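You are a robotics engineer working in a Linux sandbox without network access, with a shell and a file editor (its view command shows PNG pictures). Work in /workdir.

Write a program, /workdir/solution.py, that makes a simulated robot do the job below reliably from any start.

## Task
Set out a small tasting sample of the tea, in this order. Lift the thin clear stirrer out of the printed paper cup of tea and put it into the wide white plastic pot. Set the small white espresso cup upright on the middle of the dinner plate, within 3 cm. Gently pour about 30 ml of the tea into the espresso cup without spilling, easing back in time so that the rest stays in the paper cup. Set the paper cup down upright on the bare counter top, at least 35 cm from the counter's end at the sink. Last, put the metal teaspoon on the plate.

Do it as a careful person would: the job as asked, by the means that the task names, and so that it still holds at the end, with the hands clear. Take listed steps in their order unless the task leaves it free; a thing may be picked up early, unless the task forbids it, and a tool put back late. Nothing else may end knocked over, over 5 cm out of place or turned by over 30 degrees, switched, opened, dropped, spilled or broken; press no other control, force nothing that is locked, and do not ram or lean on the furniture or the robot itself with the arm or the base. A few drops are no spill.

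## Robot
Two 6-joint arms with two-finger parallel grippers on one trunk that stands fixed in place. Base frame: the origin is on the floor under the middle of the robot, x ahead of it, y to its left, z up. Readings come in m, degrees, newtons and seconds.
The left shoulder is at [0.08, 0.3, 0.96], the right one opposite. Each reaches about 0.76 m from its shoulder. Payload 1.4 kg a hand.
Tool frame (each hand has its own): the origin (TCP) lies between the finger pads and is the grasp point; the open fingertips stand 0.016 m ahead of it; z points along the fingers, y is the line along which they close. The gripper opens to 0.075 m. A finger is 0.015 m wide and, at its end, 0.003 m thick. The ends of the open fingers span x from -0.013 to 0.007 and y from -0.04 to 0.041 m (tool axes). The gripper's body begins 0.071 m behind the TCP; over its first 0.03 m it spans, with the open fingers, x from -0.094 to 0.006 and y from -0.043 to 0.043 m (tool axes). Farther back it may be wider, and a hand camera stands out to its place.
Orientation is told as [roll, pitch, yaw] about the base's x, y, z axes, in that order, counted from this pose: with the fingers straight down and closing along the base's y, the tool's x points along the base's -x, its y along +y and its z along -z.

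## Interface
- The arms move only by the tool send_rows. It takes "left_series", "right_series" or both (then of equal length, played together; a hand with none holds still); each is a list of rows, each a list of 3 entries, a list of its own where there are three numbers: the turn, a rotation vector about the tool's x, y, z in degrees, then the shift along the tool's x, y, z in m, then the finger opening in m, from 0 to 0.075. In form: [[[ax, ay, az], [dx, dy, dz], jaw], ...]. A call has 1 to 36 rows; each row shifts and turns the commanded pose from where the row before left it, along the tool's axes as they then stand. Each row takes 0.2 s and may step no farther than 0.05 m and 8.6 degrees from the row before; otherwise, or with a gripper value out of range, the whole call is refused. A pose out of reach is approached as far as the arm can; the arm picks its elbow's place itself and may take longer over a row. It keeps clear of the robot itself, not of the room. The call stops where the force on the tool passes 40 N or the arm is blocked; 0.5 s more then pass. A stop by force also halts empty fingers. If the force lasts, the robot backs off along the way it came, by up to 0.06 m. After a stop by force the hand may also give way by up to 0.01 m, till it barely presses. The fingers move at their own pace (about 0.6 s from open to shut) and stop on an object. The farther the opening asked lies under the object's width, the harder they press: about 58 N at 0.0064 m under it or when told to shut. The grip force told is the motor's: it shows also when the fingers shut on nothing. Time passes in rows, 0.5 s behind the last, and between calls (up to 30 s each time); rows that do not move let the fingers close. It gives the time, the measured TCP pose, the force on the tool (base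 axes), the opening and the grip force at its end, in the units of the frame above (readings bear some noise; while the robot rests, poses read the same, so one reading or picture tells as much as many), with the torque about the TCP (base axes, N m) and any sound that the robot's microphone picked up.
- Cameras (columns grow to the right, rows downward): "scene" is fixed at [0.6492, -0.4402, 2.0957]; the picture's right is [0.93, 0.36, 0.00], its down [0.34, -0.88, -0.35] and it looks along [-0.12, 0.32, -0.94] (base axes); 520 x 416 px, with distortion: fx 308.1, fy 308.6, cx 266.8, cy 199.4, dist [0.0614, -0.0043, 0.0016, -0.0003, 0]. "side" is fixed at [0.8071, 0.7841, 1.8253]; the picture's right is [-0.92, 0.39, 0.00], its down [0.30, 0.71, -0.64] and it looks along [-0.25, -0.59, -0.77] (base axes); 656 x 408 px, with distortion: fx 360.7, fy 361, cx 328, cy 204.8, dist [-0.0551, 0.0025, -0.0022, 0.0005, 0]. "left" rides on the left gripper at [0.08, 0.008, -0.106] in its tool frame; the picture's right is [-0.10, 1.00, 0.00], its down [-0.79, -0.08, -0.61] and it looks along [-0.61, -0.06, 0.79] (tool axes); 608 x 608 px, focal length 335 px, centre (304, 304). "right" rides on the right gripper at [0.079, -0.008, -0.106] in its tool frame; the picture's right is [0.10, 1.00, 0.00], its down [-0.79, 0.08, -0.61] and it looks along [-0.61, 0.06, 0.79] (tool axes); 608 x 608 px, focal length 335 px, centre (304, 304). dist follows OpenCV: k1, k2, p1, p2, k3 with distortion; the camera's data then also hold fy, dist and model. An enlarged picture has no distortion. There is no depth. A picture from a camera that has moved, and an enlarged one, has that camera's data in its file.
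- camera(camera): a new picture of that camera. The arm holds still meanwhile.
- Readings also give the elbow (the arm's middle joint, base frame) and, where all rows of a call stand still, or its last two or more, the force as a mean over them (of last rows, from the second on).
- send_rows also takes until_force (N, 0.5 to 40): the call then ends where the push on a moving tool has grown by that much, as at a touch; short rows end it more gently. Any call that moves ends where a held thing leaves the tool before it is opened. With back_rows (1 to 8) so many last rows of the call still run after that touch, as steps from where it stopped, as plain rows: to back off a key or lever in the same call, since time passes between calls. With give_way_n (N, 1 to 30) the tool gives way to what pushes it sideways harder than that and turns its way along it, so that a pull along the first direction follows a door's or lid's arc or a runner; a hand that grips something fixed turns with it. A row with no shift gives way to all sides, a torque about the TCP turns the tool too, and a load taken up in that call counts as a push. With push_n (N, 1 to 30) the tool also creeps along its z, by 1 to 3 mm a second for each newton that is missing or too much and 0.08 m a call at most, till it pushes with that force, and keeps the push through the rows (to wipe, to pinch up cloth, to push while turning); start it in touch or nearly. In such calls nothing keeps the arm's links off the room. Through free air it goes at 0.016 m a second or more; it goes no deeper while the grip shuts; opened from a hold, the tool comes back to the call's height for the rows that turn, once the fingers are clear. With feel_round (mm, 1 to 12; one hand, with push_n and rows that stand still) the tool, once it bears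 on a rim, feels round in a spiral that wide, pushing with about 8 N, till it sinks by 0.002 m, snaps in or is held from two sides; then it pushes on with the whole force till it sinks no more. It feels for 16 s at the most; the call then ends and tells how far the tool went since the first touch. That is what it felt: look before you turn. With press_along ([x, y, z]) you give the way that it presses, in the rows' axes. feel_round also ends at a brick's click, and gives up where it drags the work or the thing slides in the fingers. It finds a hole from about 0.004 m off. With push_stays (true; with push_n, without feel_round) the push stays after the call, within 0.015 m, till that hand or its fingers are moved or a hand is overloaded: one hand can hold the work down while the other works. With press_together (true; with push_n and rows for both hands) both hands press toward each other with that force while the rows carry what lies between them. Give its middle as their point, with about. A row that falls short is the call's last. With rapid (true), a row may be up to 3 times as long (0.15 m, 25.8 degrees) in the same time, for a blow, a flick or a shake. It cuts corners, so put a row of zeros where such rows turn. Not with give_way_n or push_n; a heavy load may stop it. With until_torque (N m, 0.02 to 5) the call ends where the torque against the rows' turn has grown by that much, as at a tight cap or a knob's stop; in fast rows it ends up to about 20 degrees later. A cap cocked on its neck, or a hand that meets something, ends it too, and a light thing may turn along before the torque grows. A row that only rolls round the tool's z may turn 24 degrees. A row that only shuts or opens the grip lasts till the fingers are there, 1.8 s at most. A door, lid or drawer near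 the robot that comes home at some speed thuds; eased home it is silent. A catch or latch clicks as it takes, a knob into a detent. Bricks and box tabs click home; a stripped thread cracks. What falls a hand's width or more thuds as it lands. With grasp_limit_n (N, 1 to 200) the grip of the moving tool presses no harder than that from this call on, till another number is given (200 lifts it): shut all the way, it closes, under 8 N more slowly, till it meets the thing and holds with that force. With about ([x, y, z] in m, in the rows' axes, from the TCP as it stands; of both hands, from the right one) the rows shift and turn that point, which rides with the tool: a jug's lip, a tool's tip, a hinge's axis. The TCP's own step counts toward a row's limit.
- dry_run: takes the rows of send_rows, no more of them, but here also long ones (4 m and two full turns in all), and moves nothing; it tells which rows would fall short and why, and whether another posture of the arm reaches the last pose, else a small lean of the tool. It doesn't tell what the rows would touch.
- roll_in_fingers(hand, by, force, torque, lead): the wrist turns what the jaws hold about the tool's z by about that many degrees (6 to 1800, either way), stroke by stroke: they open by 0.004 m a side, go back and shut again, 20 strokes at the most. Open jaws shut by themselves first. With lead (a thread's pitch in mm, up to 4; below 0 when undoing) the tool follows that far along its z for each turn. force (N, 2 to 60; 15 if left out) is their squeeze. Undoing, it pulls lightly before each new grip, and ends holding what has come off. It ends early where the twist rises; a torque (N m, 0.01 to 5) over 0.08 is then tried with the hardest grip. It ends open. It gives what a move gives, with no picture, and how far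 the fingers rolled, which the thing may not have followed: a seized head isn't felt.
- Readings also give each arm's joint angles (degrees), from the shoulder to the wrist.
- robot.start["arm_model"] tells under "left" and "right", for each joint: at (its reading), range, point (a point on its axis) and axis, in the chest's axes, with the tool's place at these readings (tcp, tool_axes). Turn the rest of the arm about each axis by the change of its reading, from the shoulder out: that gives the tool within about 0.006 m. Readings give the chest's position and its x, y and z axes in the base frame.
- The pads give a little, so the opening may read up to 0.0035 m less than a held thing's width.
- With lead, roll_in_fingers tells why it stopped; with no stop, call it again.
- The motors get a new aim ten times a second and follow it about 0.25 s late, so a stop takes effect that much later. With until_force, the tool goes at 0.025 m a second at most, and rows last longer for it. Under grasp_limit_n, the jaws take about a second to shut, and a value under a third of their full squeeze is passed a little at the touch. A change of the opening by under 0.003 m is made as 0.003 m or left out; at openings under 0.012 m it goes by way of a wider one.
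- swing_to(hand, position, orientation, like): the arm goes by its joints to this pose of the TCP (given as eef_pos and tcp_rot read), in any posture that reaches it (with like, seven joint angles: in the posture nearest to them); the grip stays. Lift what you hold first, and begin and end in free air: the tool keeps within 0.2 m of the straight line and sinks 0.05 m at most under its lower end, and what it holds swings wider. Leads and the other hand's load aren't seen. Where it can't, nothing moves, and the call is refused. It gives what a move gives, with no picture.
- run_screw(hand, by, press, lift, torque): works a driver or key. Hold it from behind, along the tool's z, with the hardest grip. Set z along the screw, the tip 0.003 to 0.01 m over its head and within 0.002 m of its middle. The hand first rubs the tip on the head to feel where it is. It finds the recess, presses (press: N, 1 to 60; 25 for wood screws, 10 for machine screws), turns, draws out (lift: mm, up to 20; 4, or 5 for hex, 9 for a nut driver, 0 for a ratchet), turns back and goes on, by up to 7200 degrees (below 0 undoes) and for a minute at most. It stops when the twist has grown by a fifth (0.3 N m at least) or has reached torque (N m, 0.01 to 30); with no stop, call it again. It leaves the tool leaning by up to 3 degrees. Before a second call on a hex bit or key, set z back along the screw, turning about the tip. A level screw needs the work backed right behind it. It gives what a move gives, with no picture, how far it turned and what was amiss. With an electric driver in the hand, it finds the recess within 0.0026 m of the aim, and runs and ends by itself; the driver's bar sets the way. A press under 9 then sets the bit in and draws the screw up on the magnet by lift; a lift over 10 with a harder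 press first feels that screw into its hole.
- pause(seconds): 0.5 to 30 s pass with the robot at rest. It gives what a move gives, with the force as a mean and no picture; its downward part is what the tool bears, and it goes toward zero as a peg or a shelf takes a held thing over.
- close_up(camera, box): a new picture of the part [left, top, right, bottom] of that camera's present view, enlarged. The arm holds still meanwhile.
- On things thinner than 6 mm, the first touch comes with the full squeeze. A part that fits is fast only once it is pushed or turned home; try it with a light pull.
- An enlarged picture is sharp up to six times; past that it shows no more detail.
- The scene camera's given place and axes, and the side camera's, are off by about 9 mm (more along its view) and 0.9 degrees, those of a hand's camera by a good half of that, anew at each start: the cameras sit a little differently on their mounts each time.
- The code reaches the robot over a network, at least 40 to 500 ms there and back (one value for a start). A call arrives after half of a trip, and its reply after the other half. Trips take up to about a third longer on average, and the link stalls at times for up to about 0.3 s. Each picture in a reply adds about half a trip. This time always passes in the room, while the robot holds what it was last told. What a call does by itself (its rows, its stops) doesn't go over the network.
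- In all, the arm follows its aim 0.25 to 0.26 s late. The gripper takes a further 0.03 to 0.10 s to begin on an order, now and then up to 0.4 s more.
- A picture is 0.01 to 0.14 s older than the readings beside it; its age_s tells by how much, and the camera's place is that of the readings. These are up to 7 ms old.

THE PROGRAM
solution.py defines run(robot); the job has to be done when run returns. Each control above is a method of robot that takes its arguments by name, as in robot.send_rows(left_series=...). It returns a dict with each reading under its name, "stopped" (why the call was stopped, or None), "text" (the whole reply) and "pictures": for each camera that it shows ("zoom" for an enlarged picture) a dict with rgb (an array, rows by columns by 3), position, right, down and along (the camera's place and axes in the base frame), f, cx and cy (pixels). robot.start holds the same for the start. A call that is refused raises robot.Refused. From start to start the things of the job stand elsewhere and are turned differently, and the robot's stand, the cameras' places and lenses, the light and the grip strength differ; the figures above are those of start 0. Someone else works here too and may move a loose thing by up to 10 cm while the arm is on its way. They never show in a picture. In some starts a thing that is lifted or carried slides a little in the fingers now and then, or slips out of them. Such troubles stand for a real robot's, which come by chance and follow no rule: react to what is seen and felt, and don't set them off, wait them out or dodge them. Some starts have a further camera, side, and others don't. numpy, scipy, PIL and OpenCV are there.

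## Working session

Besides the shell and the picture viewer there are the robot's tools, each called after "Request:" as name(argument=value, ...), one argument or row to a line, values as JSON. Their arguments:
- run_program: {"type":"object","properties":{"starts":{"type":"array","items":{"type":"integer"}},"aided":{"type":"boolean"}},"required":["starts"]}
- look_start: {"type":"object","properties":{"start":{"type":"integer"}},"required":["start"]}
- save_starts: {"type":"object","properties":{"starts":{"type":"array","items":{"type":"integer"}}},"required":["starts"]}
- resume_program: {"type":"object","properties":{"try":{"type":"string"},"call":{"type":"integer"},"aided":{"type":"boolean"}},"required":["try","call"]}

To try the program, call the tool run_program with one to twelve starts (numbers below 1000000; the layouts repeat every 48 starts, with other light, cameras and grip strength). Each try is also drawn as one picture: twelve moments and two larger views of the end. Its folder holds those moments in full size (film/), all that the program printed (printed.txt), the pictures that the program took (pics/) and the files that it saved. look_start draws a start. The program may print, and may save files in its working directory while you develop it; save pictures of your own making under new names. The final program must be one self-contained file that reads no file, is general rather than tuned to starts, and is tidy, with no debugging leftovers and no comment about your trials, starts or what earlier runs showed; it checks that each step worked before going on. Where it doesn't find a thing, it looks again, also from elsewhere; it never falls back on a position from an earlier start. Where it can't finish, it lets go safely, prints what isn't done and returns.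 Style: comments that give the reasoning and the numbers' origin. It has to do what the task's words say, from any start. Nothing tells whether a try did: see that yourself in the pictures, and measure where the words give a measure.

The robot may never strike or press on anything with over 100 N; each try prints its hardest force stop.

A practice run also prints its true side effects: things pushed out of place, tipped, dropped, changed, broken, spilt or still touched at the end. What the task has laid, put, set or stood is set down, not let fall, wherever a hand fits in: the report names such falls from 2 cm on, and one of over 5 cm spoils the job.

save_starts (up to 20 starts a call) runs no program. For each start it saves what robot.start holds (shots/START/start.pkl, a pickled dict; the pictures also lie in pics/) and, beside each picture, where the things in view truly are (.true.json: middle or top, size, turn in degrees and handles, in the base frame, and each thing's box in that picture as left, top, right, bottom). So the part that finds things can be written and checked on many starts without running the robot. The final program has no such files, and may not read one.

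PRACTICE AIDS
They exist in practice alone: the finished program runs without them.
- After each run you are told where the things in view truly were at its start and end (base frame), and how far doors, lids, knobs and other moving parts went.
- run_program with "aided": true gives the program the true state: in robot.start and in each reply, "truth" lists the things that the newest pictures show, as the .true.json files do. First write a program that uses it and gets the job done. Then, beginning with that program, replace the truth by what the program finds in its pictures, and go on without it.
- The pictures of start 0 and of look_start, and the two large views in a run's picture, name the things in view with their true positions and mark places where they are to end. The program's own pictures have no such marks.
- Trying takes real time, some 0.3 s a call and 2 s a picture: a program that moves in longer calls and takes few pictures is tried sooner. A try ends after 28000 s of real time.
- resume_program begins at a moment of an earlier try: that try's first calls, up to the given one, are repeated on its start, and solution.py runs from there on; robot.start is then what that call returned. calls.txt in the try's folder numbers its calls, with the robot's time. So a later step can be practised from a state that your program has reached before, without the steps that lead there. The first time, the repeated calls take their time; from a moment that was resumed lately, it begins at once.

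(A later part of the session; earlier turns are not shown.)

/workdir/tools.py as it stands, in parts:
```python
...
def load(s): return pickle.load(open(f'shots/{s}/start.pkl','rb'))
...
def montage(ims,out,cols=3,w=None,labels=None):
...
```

```bash
cd /workdir; cut -c1-150 runs/007_start1/printed.txt | head -120; ls runs/007_start1 runs/007_start1/pics | head -150 | tr '\n' ' '; cat tools.py
```

```text
1 5 t=3.3 look 10 [0.249, -0.579, 1.014] [0.2, -19.3, -49.5] F [-3.0, 1.3, -3.3] w 0.0749 0.1 []
2 10 t=6.1 look 10 [0.4178, -0.3997, 1.1004] [0.4, -34.9, -15.2] F [-4.7, 0.6, -4.8] w 0.0749 0.0 []
[[ 1.     -0.002   0.0025 -0.0096]
 [ 0.002   1.      0.0034  0.0038]
 [-0.0025 -0.0034  1.      0.0063]
 [ 0.      0.      0.      1.    ]]
  sight dinner plate 0.82 offset [-14.6  14.9  -3.3] twist [ 1.3 -0.1 -0.1]
  sight paper cup 0.84 offset [3.4 7.9 4.5] twist [ 1.4  1.1 -0.5]
4 17 t=9.5 stirrer 8 [0.5352, -0.4929, 0.9858] [2.6, -56.4, -38.6] F [-1.8, 0.6, 1.4] w 0.0297 0.0 []
  sight paper cup 0.77 offset [-0.3  2.2 -2. ] twist [ 0.2  0.9 -3.4]
6 22 t=12.1 stirrer 6 [0.5751, -0.5167, 0.959] [4.8, -55.8, -43.0] F [-5.3, 2.2, -1.4] w 0.0297 0.1 []
  sight paper cup 0.8 offset [-1.7  3.3 -1.9] twist [ 0.4  1.2 -3.5]
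8 27 t=14.0 stirrer 3 [0.5773, -0.5221, 0.9572] [5.4, -55.8, -44.2] F [-9.2, 4.0, -0.3] w 0.0297 0.1 []
9 35 t=17.3 stirrer 1 [0.5778, -0.5237, 0.9571] [5.8, -55.8, -45.0] F [-3.1, 0.9, -0.4] w 0.005 17.9 []
11 47 t=20.4 stirrer 9 [0.5704, -0.5178, 1.0459] [5.0, -54.8, -44.1] F [0.3, -0.6, -2.7] w 0.005 17.7 []
slack (array([-33.78734806,  61.40836291,  54.31252689, -15.30028805,
        77.93069128,  31.7453068 ]), np.float64(31.933213910013635)) (array([-33.78734806,  59.1857035 ,  41.42858406,  -0.1936858 ,
        77.93069128,  31.7453068 ]), np.float64(14.942039928267148))
14 57 t=23.8 stirrer 8 [0.6706, -0.6412, 1.0469] [72.4, -55.2, -97.0] F [4.7, -3.2, 1.1] w 0.005 17.6 []
16 66 t=26.5 stirrer 7 [0.6878, -0.6525, 0.9882] [71.5, -55.0, -96.2] F [-11.6, 8.1, -0.4] w 0.005 17.7 []
17 71 t=28.3 stirrer 5 [0.6898, -0.6532, 0.9669] [73.1, -55.4, -97.5] F [-0.3, -0.7, 2.1] w 0.005 17.2 []
18 75 t=29.6 stirrer 3 [0.6905, -0.6534, 0.9573] [72.7, -55.0, -97.2] F [2.0, -1.0, 2.5] w 0.005 18.0 []
21 84 t=32.0 stirrer 1 [0.6905, -0.6532, 0.9564] [72.9, -54.9, -97.4] F [-0.3, 0.2, 1.4] w 0.03 0.1 []
22 90 t=34.4 stirrer 8 [0.6583, -0.6351, 1.0211] [72.7, -54.9, -97.5] F [7.4, -4.1, -0.6] w 0.03 0.0 []
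23 95 t=37.2 stirrer 10 [0.5047, -0.4041, 1.0601] [5.2, -50.9, -21.1] F [4.4, -2.4, 1.4] w 0.03 0.1 []
slack (array([-15.5884952 ,  15.10148434, 117.8638241 ,  18.52615351,
        43.00375285, -49.6006965 ]), np.float64(25.003752848473546)) (array([-25.29372501,  10.98318214, 116.65526055,  34.11530181,
        39.12956677, -63.17695676]), np.float64(21.129566769613284))
25 104 t=40.9 espresso 12 [0.4182, -0.3537, 1.0116] [4.6, -52.7, 44.2] F [-3.0, 3.1, -0.8] w 0.0749 0.0 []
26 108 t=42.7 espresso 5 [0.4202, -0.3556, 0.9153] [3.6, -52.9, 45.0] F [2.6, -0.6, 2.1] w 0.0749 0.1 []
  sight espresso cup 0.89 offset [1.6 4.3 2.1] twist [-0.2  1.1 -3.8]
28 115 t=44.6 espresso 3 [0.4162, -0.3538, 0.9081] [4.8, -52.8, 44.0] F [1.6, -1.7, 1.2] w 0.0749 0.1 []
29 118 t=46.6 espresso 6 [0.4547, -0.3092, 0.8931] [4.3, -53.6, 44.4] F [-2.2, 0.1, 2.2] w 0.0749 0.1 []
  sight espresso cup 0.73 offset [1.2 1.3 1.1] twist [-0.2  1.1 -3.8]
31 123 t=48.7 espresso 3 [0.4559, -0.3068, 0.8888] [4.4, -52.9, 44.0] F [-1.4, -0.4, 1.9] w 0.0749 0.1 []
32 127 t=50.9 espresso 1 [0.4556, -0.3069, 0.8886] [4.9, -52.7, 43.3] F [-2.7, 0.9, 0.8] w 0.0578 16.6 []
  grip espresso cup 0.86 [-0.5 -1.  -0.5] [0.  1.5 0. ]
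34 136 t=53.7 espresso 6 [0.4525, -0.3062, 0.9372] [7.5, -51.6, 41.2] F [-0.5, 0.1, -3.4] w 0.0578 16.7 []
  grip espresso cup 0.92 [ 0.1 -0.5  0.1] [ 0.   0.3 -0. ]
36 146 t=57.2 espresso 9 [0.6186, -0.2581, 0.9383] [4.7, -53.2, -1.6] F [-7.3, -1.1, -2.4] w 0.0578 16.7 []
  grip espresso cup 0.9 [-0.   0.5 -0.2] [-0.2 -0.2  0.2]
  sight dinner plate 0.91 offset [-0.8 -1.9 -1.1] twist [ 0.   0.9 -4.2]
38 155 t=60.1 espresso 6 [0.671, -0.2521, 0.9068] [5.4, -53.0, -2.4] F [-7.2, -0.8, -1.3] w 0.0578 17.0 []
39 159 t=61.5 espresso 3 [0.6738, -0.2519, 0.9084] [5.2, -53.4, -2.5] F [-2.4, -1.4, 0.2] w 0.0578 16.9 []
  sight dinner plate 0.95 offset [ 0.2 -1.3 -1.4] twist [ 0.1  1.1 -4.2]
41 165 t=63.5 espresso 3 [0.6753, -0.2517, 0.9089] [5.3, -53.8, -2.6] F [-1.0, -0.5, 0.6] w 0.0578 16.5 []
  base z 0.8685 lag -0.0006
42 168 t=64.9 espresso 3 [0.6765, -0.2514, 0.9059] [5.3, -54.0, -2.6] F [0.6, -0.1, 0.9] w 0.0578 16.8 []
  base z 0.8655 lag 0.0004
43 171 t=66.3 espresso 3 [0.6762, -0.251, 0.902] [5.3, -53.9, -2.5] F [0.2, -0.8, 1.1] w 0.0578 16.7 []
  base z 0.8616 lag 0.0005
44 176 t=67.7 espresso 3 [0.6768, -0.2513, 0.8996] [5.3, -54.1, -2.6] F [-0.1, -0.5, 0.7] w 0.0578 16.5 []
  base z 0.8592 lag 0.0021
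45 179 t=69.1 espresso 3 [0.6769, -0.251, 0.8956] [5.3, -54.2, -2.6] F [-3.1, 0.0, 1.2] w 0.0578 16.6 []
  base z 0.8552 lag 0.0021
46 182 t=70.5 espresso 3 [0.6784, -0.2515, 0.8956] [5.5, -54.8, -2.7] F [-5.4, -0.2, 1.3] w 0.0578 16.5 []
  base z 0.8552 lag 0.0061
47 185 t=71.9 espresso 3 [0.6805, -0.251, 0.8954] [5.6, -55.4, -2.8] F [-0.8, 0.7, 2.1] w 0.0578 16.5 []
  base z 0.8551 lag 0.0099
[[-0.9487  0.3157 -0.0185  0.685 ]
 [-0.3158 -0.9488  0.0016 -0.252 ]
 [-0.0171  0.0074  0.9998  0.8551]
 [ 0.      0.      0.      1.    ]]
48 188 t=73.1 espresso 1 [0.6812, -0.2513, 0.8948] [5.7, -55.9, -2.9] F [-2.3, 0.6, 1.1] w 0.0749 0.1 []
49 192 t=75.3 espresso 7 [0.623, -0.2551, 0.9191] [5.4, -54.8, -2.7] F [7.3, 1.1, 0.0] w 0.0749 0.1 []
  sight dinner plate 0.8 offset [-0.9 -1.4 -1.7] twist [ 0.1  0.9 -4.2]
  sight espresso cup 0.7 offset [-3.2 -1.  -2.3] twist [ 0.1  1.  -4.3]
  sight dinner plate 0.79 offset [-0.9 -1.4 -1.8] twist [ 0.   0.9 -4.2]
51 199 t=78.7 espresso 9 [0.4542, -0.3559, 1.0497] [5.0, -50.6, -21.0] F [1.5, 0.3, -1.4] w 0.0749 0.0 []
53 206 t=81.2 paper 6 [0.4844, -0.4675, 0.9813] [7.7, -61.0, -30.8] F [1.0, 1.2, 1.9] w 0.0749 0.0 []
54 210 t=82.9 paper 4 [0.4865, -0.4685, 0.921] [7.7, -61.1, -30.8] F [1.3, 0.7, 2.6] w 0.0749 0.0 []
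  sight paper cup 0.82 offset [-1.   2.6 -1.2] twist [-0.2  0.9 -3.6]
56 215 t=84.9 paper 3 [0.4825, -0.4725, 0.9116] [6.5, -60.8, -29.7] F [-1.6, 1.5, 0.4] w 0.0749 0.0 []
57 219 t=87.2 paper 7 [0.5436, -0.4968, 0.9071] [6.5, -61.3, -29.6] F [-4.7, 1.9, 0.8] w 0.0749 0.0 []
  sight paper cup 0.72 offset [-0.8  2.1 -1.7] twist [-0.3  1.  -3.6]
59 224 t=89.1 paper 3 [0.5436, -0.4966, 0.9037] [6.2, -60.6, -29.4] F [-3.5, 0.8, 0.3] w 0.0749 0.2 []
60 228 t=91.0 paper 1 [0.5432, -0.4969, 0.9034] [6.1, -60.5, -29.4] F [-0.5, 0.9, 0.9] w 0.0614 4.8 []
  grip paper cup 0.36 [-3.9 -0.2 10. ] [ 0.1 -1.  -0.2]
64 242 t=95.0 paper 8 [0.5406, -0.4951, 0.9767] [5.5, -58.0, -28.9] F [-0.8, 0.5, -6.5] w 0.0591 9.0 []
  grip paper cup 0.49 [ 2.   0.1 11.6] [ 0.3 -3.2 -0.5]
slack [np.float64(47.0), np.float64(69.0), np.float64(65.0), np.float64(55.0), np.float64(49.0)]
66 254 t=99.0 pour 12 [0.6696, -0.3104, 0.9839] [6.7, -55.4, 15.2] F [-11.9, 0.8, -3.9] w 0.0591 9.3 []
67 265 t=102.8 pour 14 [0.672, -0.3166, 0.941] [-40.9, -41.2, 53.3] F [7.1, -0.5, -1.2] w 0.0591 8.8 []
  grip paper cup 0.5 [-0.3 -0.7  0.3] [ 0.4 -0.2 -0.2]
  sight dinner plate 0.91 offset [-0.7  1.1 -2. ] twist [-0.5  1.2 -3.6]
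  sight espresso cup 0.56 offset [-3.2 -1.8  3.2] twist [-0.7  1.4 -3.6]
69 278 t=106.3 pour 9 [0.6766, -0.3118, 0.9428] [-50.6, -37.9, 60.6] F [6.7, 0.4, -1.0] w 0.0591 8.7 []
  tilt 42 41.8
  grip paper cup 0.5 [ 0.1 -0.   0.2] [ 0.3 -0.2 -0.4]
  sight espresso cup 0.53 offset [-5.1 -2.9  6.9] twist [-0.5  1.5 -3.9]
  tilt seen 42.7
72 294 t=109.3 pour 5 [0.6768, -0.3113, 0.9419] [-54.0, -35.7, 62.1] F [4.8, -0.3, 0.7] w 0.0591 9.1 []
  tilt 46 46.1
  grip paper cup 0.69 [-1.2  1.  -7.1] [-0.4  3.  -0. ]
  sight espresso cup 0.54 offset [-5.4 -3.1  7.3] twist [-0.3  1.4 -3.9]
  tilt seen 46.5
75 310 t=112.6 pour 6 [0.6847, -0.3099, 0.9439] [-59.7, -34.0, 67.1] F [0.4, -0.1, 1.0] w 0.0591 8.7 []
  tilt 50 50.7
  grip paper cup 0.47 [0.3 0.6 8. ] [-0.6 -2.   0.6]
  sight espresso cup 0.46 offset [-6.8 -3.   7.3] twist [-0.3  1.4 -4. ]
  tilt seen 49.8
78 327 t=116.0 pour 7 [0.677, -0.3101, 0.9359] [-60.4, -29.8, 66.1] F [0.8, -0.6, 0.8] w 0.0591 8.9 []
  tilt 54 53.4
  grip paper cup 0.48 [ 0.4 -1.7  1.2] [ 1.1 -0.8 -0.6]
  sight espresso cup 0.64 offset [-7.6 -2.2  7.6] twist [-0.2  1.5 -4.2]
  tilt seen 54.6
81 343 t=119.3 pour 6 [0.6757, -0.3083, 0.9355] [-61.9, -26.2, 66.1] F [-5.4, -0.7, 0.6] w 0.0591 9.5 []
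  tilt 58 58.2
  grip paper cup 0.46 [ 0.  -0.2  0.1] [ 0.1 -0.4 -0.1]
  sight espresso cup 0.52 offset [-9.4 -4.2 10.8] twist [-0.1  1.4 -4.2]
  tilt seen 58.4
85 371 t=122.9 pour 5 [0.6793, -0.3053, 0.938] [-64.4, -23.3, 66.7] F [-2.1, -0.8, 0.2] w 0.0591 8.9 []
  tilt 62 62.1
  grip paper cup 0.49 [ 0.5 -0.2  4.7] [ 0.3 -2.1 -0.2]
  sight espresso cup 0.54 offset [-12.3  -5.2  11.6] twist [-0.1  1.4 -4.2]
  tilt seen 62.1
89 405 t=126.6 pour 6 [0.6767, -0.2988, 0.9412] [-66.2, -19.9, 66.0] F [-5.7, -1.4, -0.1] w 0.0591 9.2 []
  tilt 66 65.8
  grip paper cup 0.59 [ 2.  -1.1  9. ] [ 0.8 -4.  -0.3]
  sight espresso cup 0.54 offset [-7.6  0.   6.7] twist [ 0.2  1.5 -4.7]
runs/007_start1: calls.txt dbg_003_sight.jpg dbg_005_sight.jpg dbg_007_sight.jpg dbg_027_sight.jpg dbg_030_sight.jpg dbg_033_grip.jpg dbg_035_grip.jpg dbg_037_grip.jpg dbg_037_sight.jpg dbg_040_sight.jpg dbg_050_sight.jpg dbg_055_sight.jpg dbg_058_sight.jpg dbg_061_grip.jpg dbg_065_grip.jpg dbg_068_grip.jpg dbg_068_sight.jpg dbg_070_grip.jpg dbg_070_sight.jpg dbg_073_grip.jpg dbg_073_sight.jpg dbg_076_grip.jpg dbg_076_sight.jpg dbg_079_grip.jpg dbg_079_sight.jpg dbg_082_grip.jpg dbg_082_sight.jpg dbg_086_grip.jpg dbg_086_sight.jpg dbg_090_grip.jpg dbg_090_sight.jpg dbg_096_grip.jpg film film.png log.pkl pics printed.txt solution.py  runs/007_start1/pics: 000_left.json 000_left.png 000_right.json 000_right.png 000_scene.json 000_scene.png 000_side.json 000_side.png 001_zoom.json 001_zoom.png 005_right.json 005_right.png 007_right.json 007_right.png 010_right.json 010_right.png 014_right.json 014_right.png 016_right.json 016_right.png 017_zoom.json 017_zoom.png 020_right.json 020_right.png 025_right.json 025_right.png 026_zoom.json 026_zoom.png 031_zoom.json 031_zoom.png 035_right.json 035_right.png 038_right.json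 038_right.png 042_right.json 042_right.png 045_right.json 045_right.png 047_right.json 047_right.png 051_right.json 051_right.png 063_right.json 063_right.png 066_zoom.json 066_zoom.png 069_right.json 069_right.png 073_right.json 073_right.png 077_right.json 077_right.png 078_zoom.json 078_zoom.png 079_zoom.json 079_zoom.png 081_right.json 081_right.png 085_right.json 085_right.png 088_right.json 088_right.png 089_zoom.json 089_zoom.png 091_right.json 091_right.png 092_zoom.json 092_zoom.png 095_right.json 095_right.png 096_zoom.json 096_zoom.png 098_right.json 098_right.png 099_zoom.json 099_zoom.png 102_right.json 102_right.png 103_zoom.json 103_zoom.png 104_zoom.json 104_zoom.png 106_right.json 106_right.png 107_zoom.json 107_zoom.png 108_zoom.json 108_zoom.png 111_right.json 111_right.png 112_zoom.json 112_zoom.png 114_zoom.json 114_zoom.png 118_right.json 118_right.png 130_zoom.json 130_zoom.png 131_zoom.json 131_zoom.png import pickle, json, glob, os, numpy as np, cv2
def starts(): return sorted(int(p.split('/')[1]) for p in glob.glob('shots/*/start.pkl'))
def load(s): return pickle.load(open(f'shots/{s}/start.pkl','rb'))
def truth(s):
    T={}
    for f in glob.glob(f'shots/{s}/pics/*.true.json'):
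        for t in json.load(open(f))['things']: T.setdefault(t['name'],t)
    return T
def montage(ims,out,cols=3,w=None,labels=None):
    ims=[cv2.imread(i) if isinstance(i,str) else i for i in ims]
    ims=[cv2.cvtColor(i,cv2.COLOR_GRAY2BGR) if i.ndim==2 else i for i in ims]
    if w: ims=[cv2.resize(i,(w,int(i.shape[0]*w/i.shape[1])),interpolation=cv2.INTER_AREA if i.shape[1]>w else cv2.INTER_CUBIC) for i in ims]
    H=max(i.shape[0] for i in ims);W=max(i.shape[1] for i in ims)
    rows=(len(ims)+cols-1)//cols; M=np.zeros((rows*H,cols*W,3),np.uint8)
    for k,i in enumerate(ims):
        i=np.ascontiguousarray(i).copy()
        if labels: cv2.putText(i,str(labels[k]),(3,16),0,.55,(0,255,0),2)
        M[k//cols*H:k//cols*H+i.shape[0],k%cols*W:k%cols*W+i.shape[1]]=i
    cv2.imwrite(out,M)
from scipy.spatial.transform import Rotation as Rot
R0=np.diag([-1.,1,-1])
def pose(r,h): return np.array(r[h+'_eef_pos']), Rot.from_euler('xyz',r[h+'_tcp_rot'],degrees=True).as_matrix()@R0
def project(p,X):
    X=np.atleast_2d(X)-p['position']; x=X@p['right']; y=X@p['down']; z=X@p['along']; x=x/z;y=y/z
    if 'dist' in p:
        k1,k2,p1,p2,k3=p['dist']; r2=x*x+y*y; k=1+k1*r2+k2*r2**2+k3*r2**3
        x,y=x*k+2*p1*x*y+p2*(r2+2*x*x), y*k+p1*(r2+2*y*y)+2*p2*x*y
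    return np.c_[p['f']*x+p['cx'],p.get('fy',p['f'])*y+p['cy']]
def circ(c,r,z,n=72):
    a=np.linspace(0,2*np.pi,n,endpoint=False); return np.c_[c[0]+r*np.cos(a),c[1]+r*np.sin(a),np.full(n,z)]
def dots(im,uv,col=(0,255,0),r=1):
    for u in uv:
        if np.all(np.abs(u)<5000): cv2.circle(im,(int(round(u[0]*16)),int(round(u[1]*16))),int(r*16),col,-1,cv2.LINE_AA,4)
```

View /workdir/runs/007_start1/film.png

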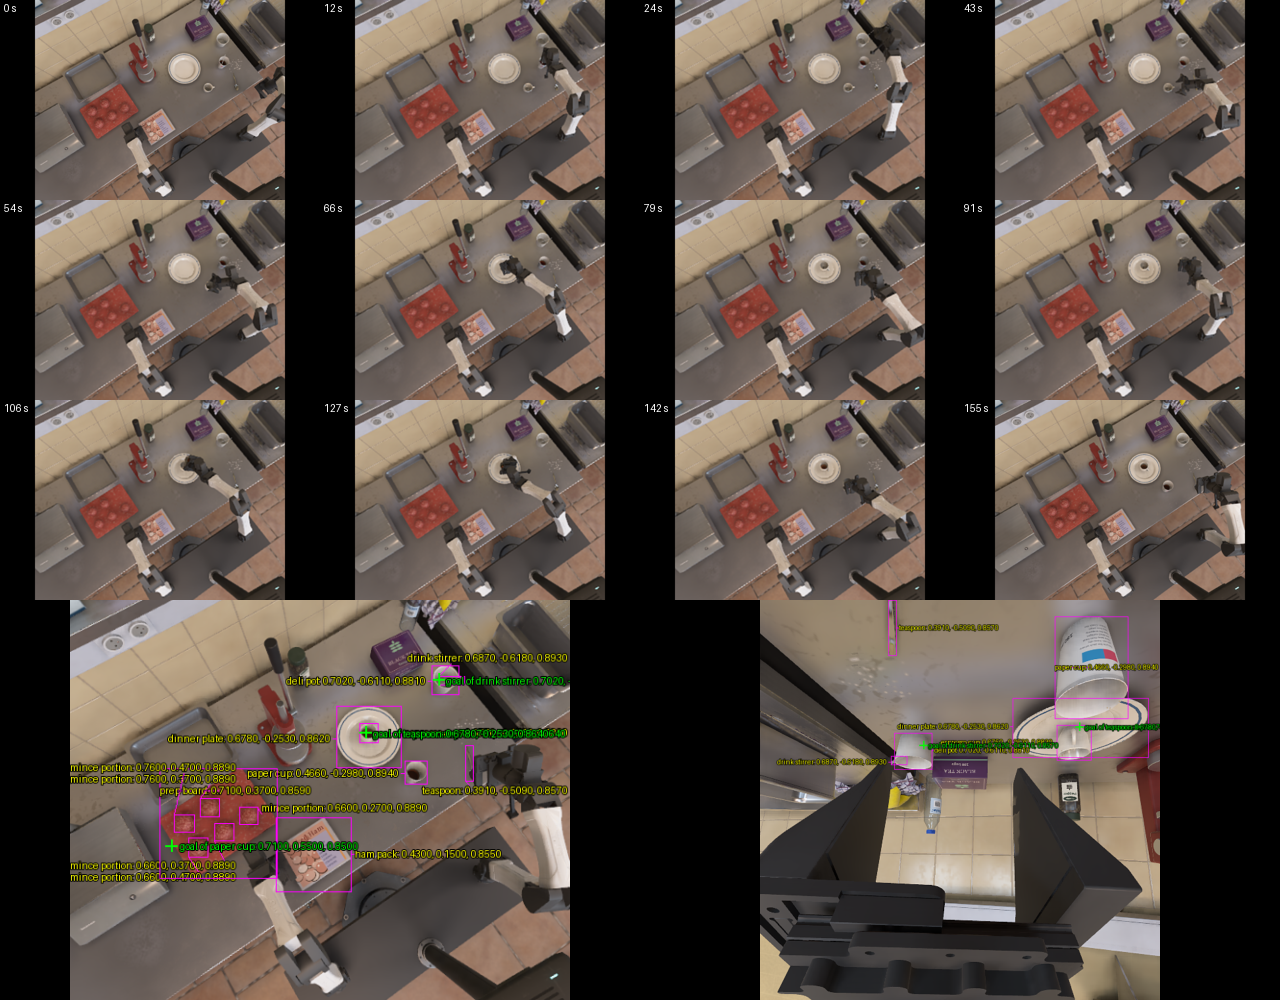

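```bash
cd /workdir && cat > t.py <<'E'
import pickle,sys,numpy as np,cv2
from tools import *
for r in ('007_start1','007_start49'):
    L=pickle.load(open(f'runs/{r}/log.pkl','rb'))
    ims=[];lab=[]
    for k,(n,kw,rep,rd,tag) in enumerate(L):
        if n=='camera' and tag=='pour':
            im=cv2.imread(f'runs/{r}/dbg_{k:03d}_grip.jpg'); im=rep['pictures']['right']['rgb'][:,:,::-1]
            ims.append(im[0:430,90:520]); lab.append(k)
    montage(ims,f'pics/{r}_pour.jpg',4,400,lab)
E
python t.py
```

```text
(no output)
```

View /workdir/pics/007_start1_pour.jpg

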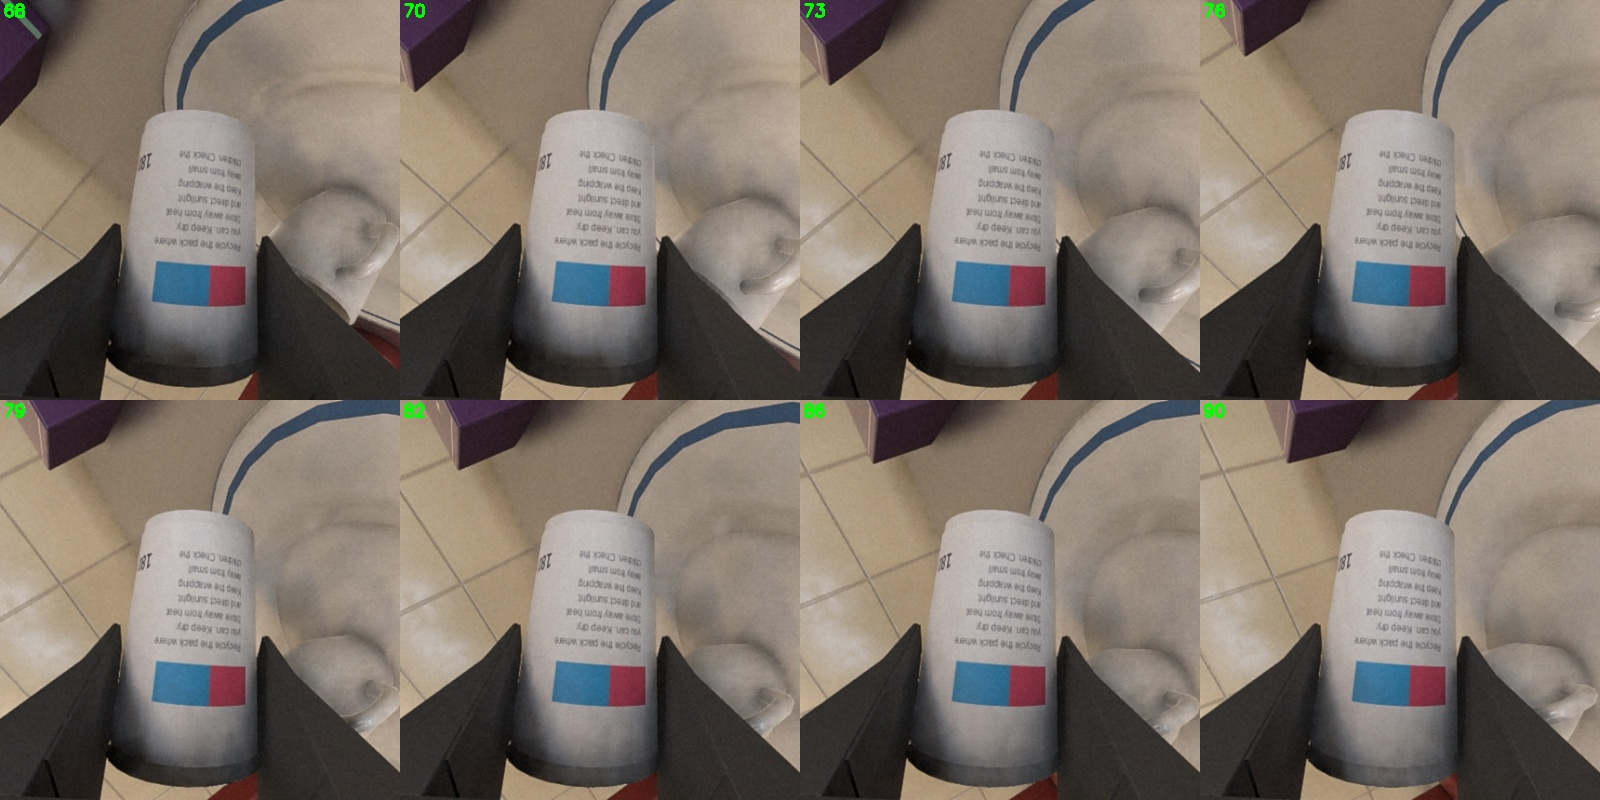

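```bash
cd /workdir && cat > t.py <<'E'
import pickle,sys,numpy as np,cv2
from tools import *
for r in ('007_start1','007_start49'):
    L=pickle.load(open(f'runs/{r}/log.pkl','rb'))
    ims=[];lab=[]
    for k,(n,kw,rep,rd,tag) in enumerate(L):
        if n=='close_up' and tag in('pour','down','paper'):
            im=rep['pictures']['zoom']['rgb'][:,:,::-1]
            h,w=im.shape[:2]
            ims.append(cv2.resize(im[h//2-160:h//2+160,w//2-160:w//2+160],(320,320))); lab.append(f'{k} {kw["camera"]}')
    montage(ims,f'pics/{r}_pour.jpg',5,320,lab)
E
python t.py
```

```text
(no output)
```

View /workdir/pics/007_start1_pour.jpg

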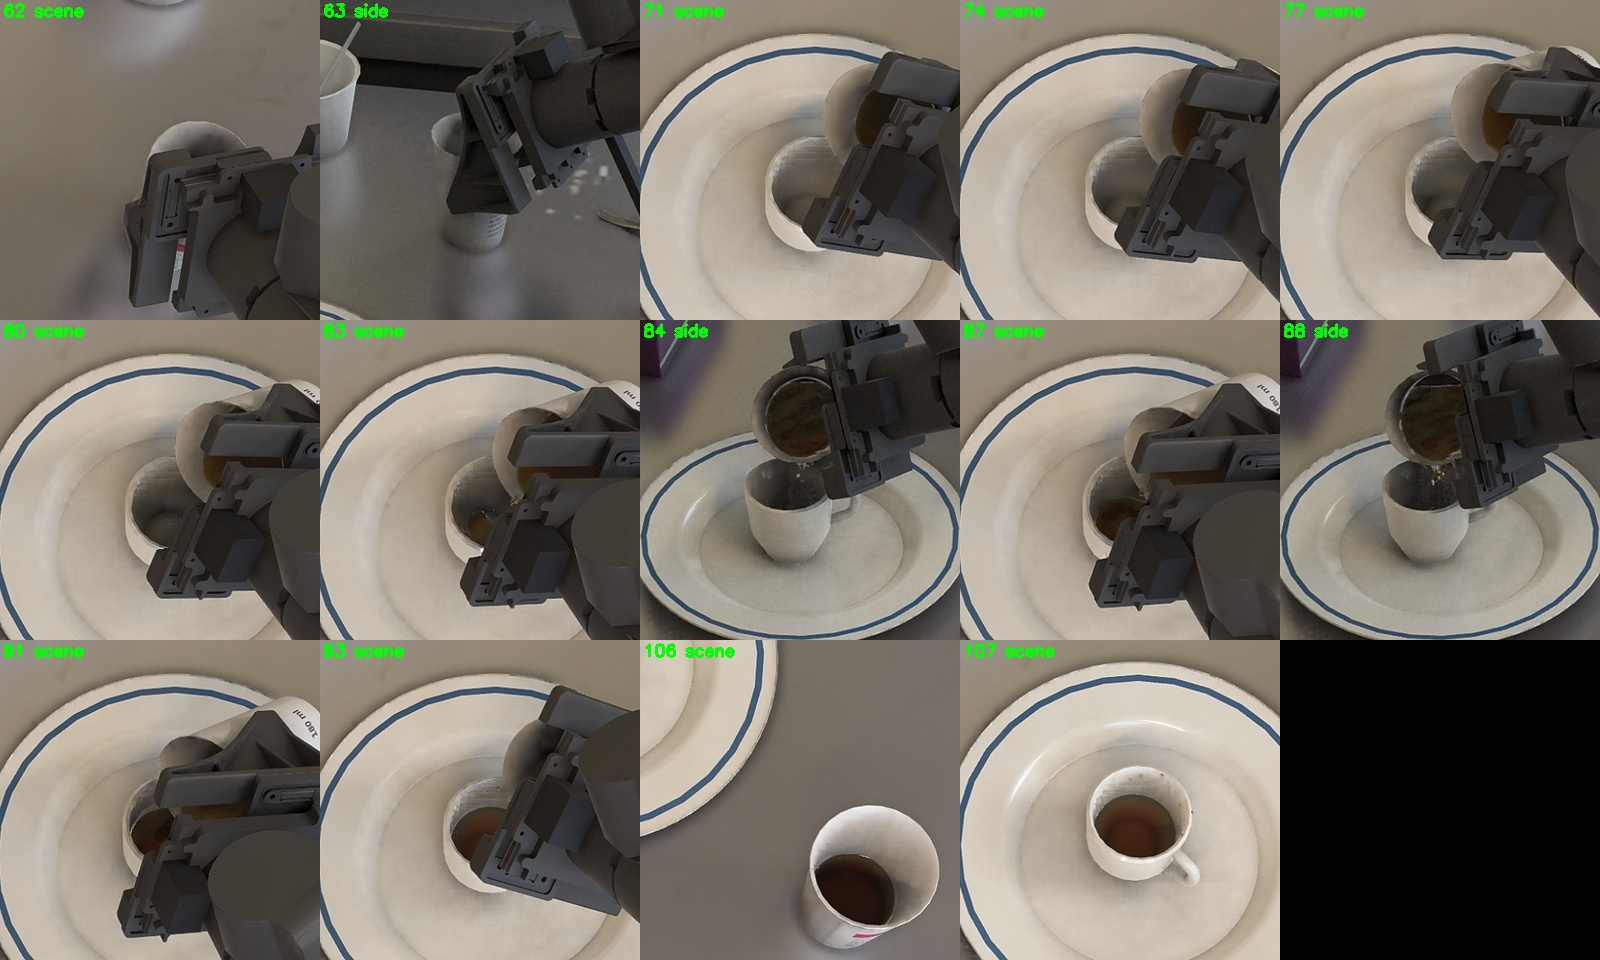

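View /workdir/pics/007_start49_pour.jpg

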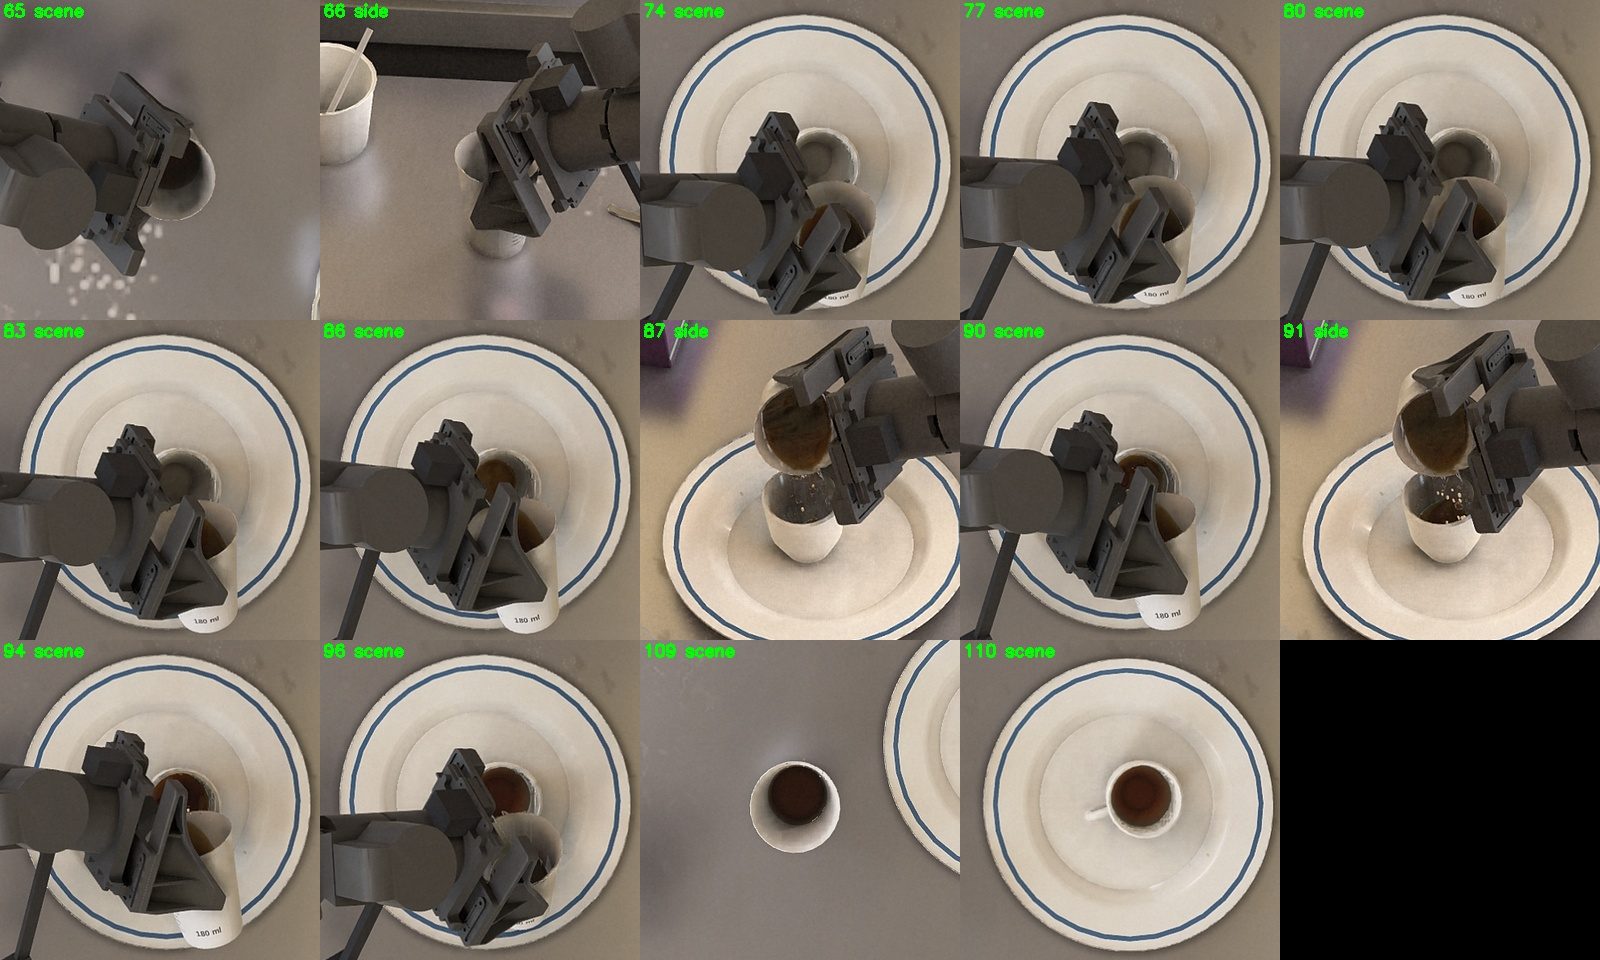

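```bash
cd /workdir && grep -v "^ *$" runs/007_start49/printed.txt | cut -c1-130 | sed -n '7,200p' | grep -v "^slack\|^  *[0-9.-]*, " | head -90; python - <<'E'
from tools import *
import glob
f=['runs/007_start1/dbg_061_grip.jpg','runs/007_start1/dbg_065_grip.jpg','runs/007_start1/dbg_073_grip.jpg','runs/007_start1/dbg_035_grip.jpg']+sorted(glob.glob('runs/007_start49/dbg_*_grip.jpg'))[3:5]+sorted(glob.glob('runs/007_start49/dbg_*_grip.jpg'))[-2:]
montage([cv2.imread(i)[60:480,130:480] for i in f],'pics/m.jpg',4,400,[i[-20:] for i in f])
E
```

```text
  sight dinner plate 0.86 offset [-14.5  15.1  -5.8] twist [1.2 0.  0.5]
  sight paper cup 0.93 offset [4.7 4.9 1.6] twist [ 1.2  1.  -0.4]
4 16 t=8.1 stirrer 8 [0.5316, -0.4898, 0.99] [2.1, -56.5, -38.1] F [-1.4, 1.6, 1.6] w 0.0301 0.1 []
  sight paper cup 0.7 offset [-3.6  3.7 -0.8] twist [ 0.3  1.1 -1.9]
6 21 t=10.3 stirrer 7 [0.5763, -0.5201, 0.9575] [2.8, -55.9, -40.7] F [-5.2, 3.1, -0.4] w 0.0301 0.0 []
  sight paper cup 0.74 offset [-3.1  3.3 -2. ] twist [ 0.8  1.5 -2.6]
8 25 t=11.7 stirrer 3 [0.5795, -0.5215, 0.9576] [4.5, -56.5, -42.6] F [-4.4, 2.7, 0.1] w 0.0301 0.0 []
9 34 t=14.6 stirrer 1 [0.5816, -0.5225, 0.9599] [5.3, -56.8, -43.4] F [-3.5, 1.5, 0.5] w 0.0003 57.6 []
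11 43 t=17.0 stirrer 9 [0.5747, -0.5174, 1.05] [4.5, -55.8, -42.5] F [-1.4, -0.4, -2.7] w 0.0003 57.2 []
14 52 t=19.4 stirrer 8 [0.6709, -0.6402, 1.0471] [72.7, -56.2, -96.8] F [-8.3, 5.5, -0.9] w 0.0003 56.8 []
16 57 t=21.3 stirrer 6 [0.6903, -0.651, 0.9934] [72.9, -56.2, -96.9] F [-5.7, 4.2, 0.4] w 0.0003 57.0 []
17 61 t=22.9 stirrer 5 [0.692, -0.6529, 0.9677] [74.1, -56.5, -97.9] F [-1.1, 0.6, 0.9] w 0.0003 56.7 []
18 65 t=24.1 stirrer 3 [0.6914, -0.6515, 0.9614] [74.4, -56.1, -98.2] F [2.7, -1.0, 1.2] w 0.0003 57.0 []
21 70 t=25.3 stirrer 1 [0.6912, -0.6517, 0.9611] [74.4, -55.9, -98.2] F [-0.4, 0.6, 1.8] w 0.0304 0.0 []
22 75 t=27.4 stirrer 8 [0.658, -0.6349, 1.0237] [73.8, -55.7, -98.0] F [5.8, -3.4, -1.6] w 0.0304 0.0 []
23 81 t=30.0 stirrer 10 [0.505, -0.4053, 1.0591] [5.1, -51.1, -20.2] F [5.3, -1.7, 1.9] w 0.0304 0.0 []
25 88 t=33.1 espresso 12 [0.4193, -0.3541, 1.011] [4.2, -53.3, 45.5] F [-2.9, 3.9, -1.7] w 0.075 0.0 []
26 91 t=34.6 espresso 5 [0.4215, -0.3558, 0.9171] [3.5, -53.4, 46.1] F [-0.3, -0.3, 2.5] w 0.075 0.1 []
  sight espresso cup 0.83 offset [1.9 3.5 1.1] twist [ 0.2  1.1 -3.5]
28 95 t=36.1 espresso 3 [0.4142, -0.3524, 0.9044] [5.7, -53.0, 44.1] F [1.4, -2.5, -0.3] w 0.075 0.1 []
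29 98 t=37.2 espresso 3 [0.4141, -0.3538, 0.9049] [6.1, -52.8, 43.2] F [1.6, -1.2, -0.5] w 0.075 0.1 []
30 100 t=38.4 espresso 3 [0.4152, -0.3541, 0.908] [5.3, -53.0, 43.6] F [0.1, 0.1, -2.6] w 0.075 0.0 []
31 103 t=40.2 espresso 6 [0.4535, -0.3087, 0.8925] [4.5, -53.3, 44.5] F [-3.3, 0.2, 1.4] w 0.075 0.0 []
  sight espresso cup 0.75 offset [ 1.2 -0.3  0.3] twist [-0.2  1.2 -3.8]
33 107 t=41.6 espresso 3 [0.4565, -0.3051, 0.8917] [4.3, -53.6, 44.3] F [-0.1, -1.2, 1.9] w 0.075 0.0 []
34 110 t=42.9 espresso 3 [0.4554, -0.3049, 0.889] [4.8, -52.8, 43.5] F [-3.3, 2.4, 1.7] w 0.075 0.0 []
35 114 t=44.9 espresso 1 [0.4543, -0.3046, 0.8879] [5.2, -52.6, 43.2] F [1.4, -1.0, 1.7] w 0.0579 16.5 []
  grip espresso cup 0.91 [-0.6  0.8 -0.2] [ 0.   1.5 -0.1]
37 120 t=47.0 espresso 6 [0.4503, -0.304, 0.9363] [7.8, -51.5, 41.1] F [-0.1, 0.5, -3.9] w 0.0579 16.8 []
  grip espresso cup 0.94 [0.1 0.  0.3] [ 0.1  0.4 -0.2]
39 129 t=49.9 espresso 9 [0.6165, -0.258, 0.9369] [5.7, -53.1, -2.7] F [-4.2, -0.4, -1.6] w 0.0579 17.1 []
  grip espresso cup 0.92 [ 0.2 -0.2 -0.5] [ 0.  -0.1  0. ]
  sight dinner plate 0.96 offset [-1.7 -2.3 -2. ] twist [ 0.1  0.9 -4.1]
41 137 t=52.4 espresso 7 [0.6686, -0.2523, 0.9044] [6.2, -52.9, -3.4] F [-12.8, -2.7, -1.5] w 0.0579 17.0 []
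42 141 t=53.6 espresso 3 [0.6763, -0.2517, 0.9086] [6.7, -53.7, -3.7] F [-6.4, -0.7, -1.6] w 0.0579 17.0 []
  sight dinner plate 0.88 offset [-0.2 -1.7 -2.3] twist [ 0.2  1.1 -4.2]
44 145 t=55.0 espresso 3 [0.6771, -0.2522, 0.9066] [6.7, -53.6, -3.7] F [-2.2, -0.2, 0.3] w 0.0579 16.6 []
  base z 0.8666 lag -0.0045
45 148 t=56.2 espresso 3 [0.6783, -0.2526, 0.9058] [6.7, -53.8, -3.8] F [1.4, 0.2, 1.4] w 0.0579 17.3 []
  base z 0.8658 lag -0.0013
46 151 t=57.3 espresso 3 [0.6793, -0.2515, 0.9039] [6.8, -54.0, -3.8] F [-0.5, -0.3, 1.5] w 0.0579 16.6 []
  base z 0.8639 lag 0.0008
47 154 t=58.5 espresso 3 [0.6788, -0.2517, 0.899] [6.8, -53.9, -3.8] F [0.8, -0.3, 0.4] w 0.0579 16.9 []
  base z 0.859 lag -0.0001
48 158 t=59.7 espresso 3 [0.6791, -0.2516, 0.8951] [6.8, -54.0, -3.8] F [0.4, -0.3, 1.3] w 0.0579 16.5 []
  base z 0.8551 lag 0.0
49 161 t=60.9 espresso 3 [0.6809, -0.2517, 0.8952] [6.9, -54.5, -3.9] F [-2.2, -0.3, 1.3] w 0.0579 16.8 []
  base z 0.8552 lag 0.0041
50 164 t=62.0 espresso 3 [0.6835, -0.251, 0.8948] [7.2, -55.4, -4.1] F [-1.7, -0.3, 2.5] w 0.0579 17.0 []
  base z 0.8549 lag 0.0077
[[-0.9491  0.3145 -0.0201  0.6879]
 [-0.3145 -0.9493 -0.0015 -0.2521]
 [-0.0195  0.0049  0.9998  0.8549]
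 [ 0.      0.      0.      1.    ]]
51 166 t=63.0 espresso 1 [0.6834, -0.2509, 0.8945] [7.1, -55.4, -4.1] F [-3.2, -0.5, 1.4] w 0.0749 0.0 []
52 169 t=65.0 espresso 7 [0.6251, -0.2561, 0.9183] [7.0, -54.5, -4.1] F [5.9, -0.5, -1.1] w 0.0749 0.0 []
  sight dinner plate 0.79 offset [-1.4 -1.9 -2.7] twist [ 0.3  1.1 -4.3]
  sight espresso cup 0.75 offset [ 2.1 -1.3 -3.3] twist [ 0.1  0.8 -4.1]
  sight dinner plate 0.8 offset [-1.8 -1.8 -2.3] twist [ 0.1  0.9 -4.2]
54 176 t=67.9 espresso 9 [0.4558, -0.356, 1.0478] [4.8, -50.5, -20.4] F [1.3, 1.0, -2.0] w 0.0749 0.0 []
56 181 t=70.0 paper 6 [0.4855, -0.468, 0.9796] [8.0, -61.1, -31.0] F [-1.9, 0.5, -0.5] w 0.0749 0.1 []
57 183 t=71.3 paper 4 [0.4858, -0.4682, 0.9199] [8.1, -61.1, -31.0] F [0.4, 0.0, 3.8] w 0.0749 0.1 []
  sight paper cup 0.79 offset [ 1.8  0.6 -1.3] twist [-0.2  1.  -3.8]
59 187 t=72.7 paper 3 [0.4798, -0.4715, 0.9121] [6.6, -60.6, -29.9] F [1.6, 0.0, 2.4] w 0.0749 0.2 []
60 190 t=74.7 paper 7 [0.5396, -0.4954, 0.9067] [6.9, -61.4, -30.1] F [-7.2, 3.5, 1.1] w 0.0749 0.1 []
  sight paper cup 0.77 offset [ 1.7  1.1 -1.9] twist [-0.3  1.1 -3.6]
62 193 t=76.0 paper 3 [0.5411, -0.4949, 0.9034] [6.5, -60.9, -29.6] F [-4.0, 1.3, 0.6] w 0.0749 0.1 []
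63 198 t=77.8 paper 1 [0.5416, -0.4953, 0.9041] [6.3, -60.5, -29.4] F [-3.6, 1.4, 0.5] w 0.0611 5.2 []
  grip paper cup 0.43 [-6.3  0.1 10.7] [-0.1 -3.3  0.1]
67 208 t=80.5 paper 8 [0.5387, -0.4933, 0.9772] [5.8, -58.0, -29.0] F [-0.9, 0.8, -3.1] w 0.0611 5.5 []
  grip paper cup 0.39 [ 1.5 -0.4 10.1] [ 0.4 -1.6 -0.4]
69 218 t=83.9 pour 12 [0.669, -0.3103, 0.9827] [6.5, -54.7, 15.4] F [-10.1, 1.1, -3.5] w 0.0611 5.7 []
70 228 t=87.2 pour 14 [0.6706, -0.3169, 0.9407] [-40.7, -40.6, 53.0] F [4.4, -0.3, 0.0] w 0.0611 5.9 []
  grip paper cup 0.48 [-0.9  2.1 -0.5] [-1.3  1.   0.6]
  sight dinner plate 0.9 offset [-1.3 -0.3 -2. ] twist [-0.4  1.  -3.6]
  sight espresso cup 0.65 offset [-5.5 -5.3  6.1] twist [-0.5  1.3 -3.7]
72 241 t=90.5 pour 11 [0.6835, -0.3112, 0.9479] [-53.8, -37.7, 62.2] F [3.7, -0.7, 0.3] w 0.0611 5.9 []
  tilt 42 42.1
  grip paper cup 0.32 [-0.4 -1.4 -4.5] [ 0.7  3.5 -0.3]
  sight espresso cup 0.53 offset [-7.7 -8.   3.5] twist [-0.3  1.1 -3.7]
  tilt seen 42.3
75 258 t=92.9 pour 6 [0.6836, -0.3077, 0.9454] [-56.4, -34.4, 63.2] F [-0.2, 0.4, 1.4] w 0.0611 5.8 []
  tilt 46 46.1
  grip paper cup 0.51 [ 0.3 -1.  -3.9] [0.1 1.9 0.5]
  sight espresso cup 0.56 offset [-1.2  0.2 -0.6] twist [-0.5  1.  -3.4]
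  tilt seen 45.7
78 274 t=95.2 pour 6 [0.6815, -0.3134, 0.9348] [-59.8, -31.3, 66.7] F [2.8, 1.0, -0.2] w 0.0611 5.8 []
  tilt 50 49.9
  grip paper cup 0.83 [ 0.8 -1.  -7.1] [ 0.5  0.9 -0.2]
  sight espresso cup 0.43 offset [-7.8 -2.2  4.1] twist [-0.3  0.8 -3.3]
```

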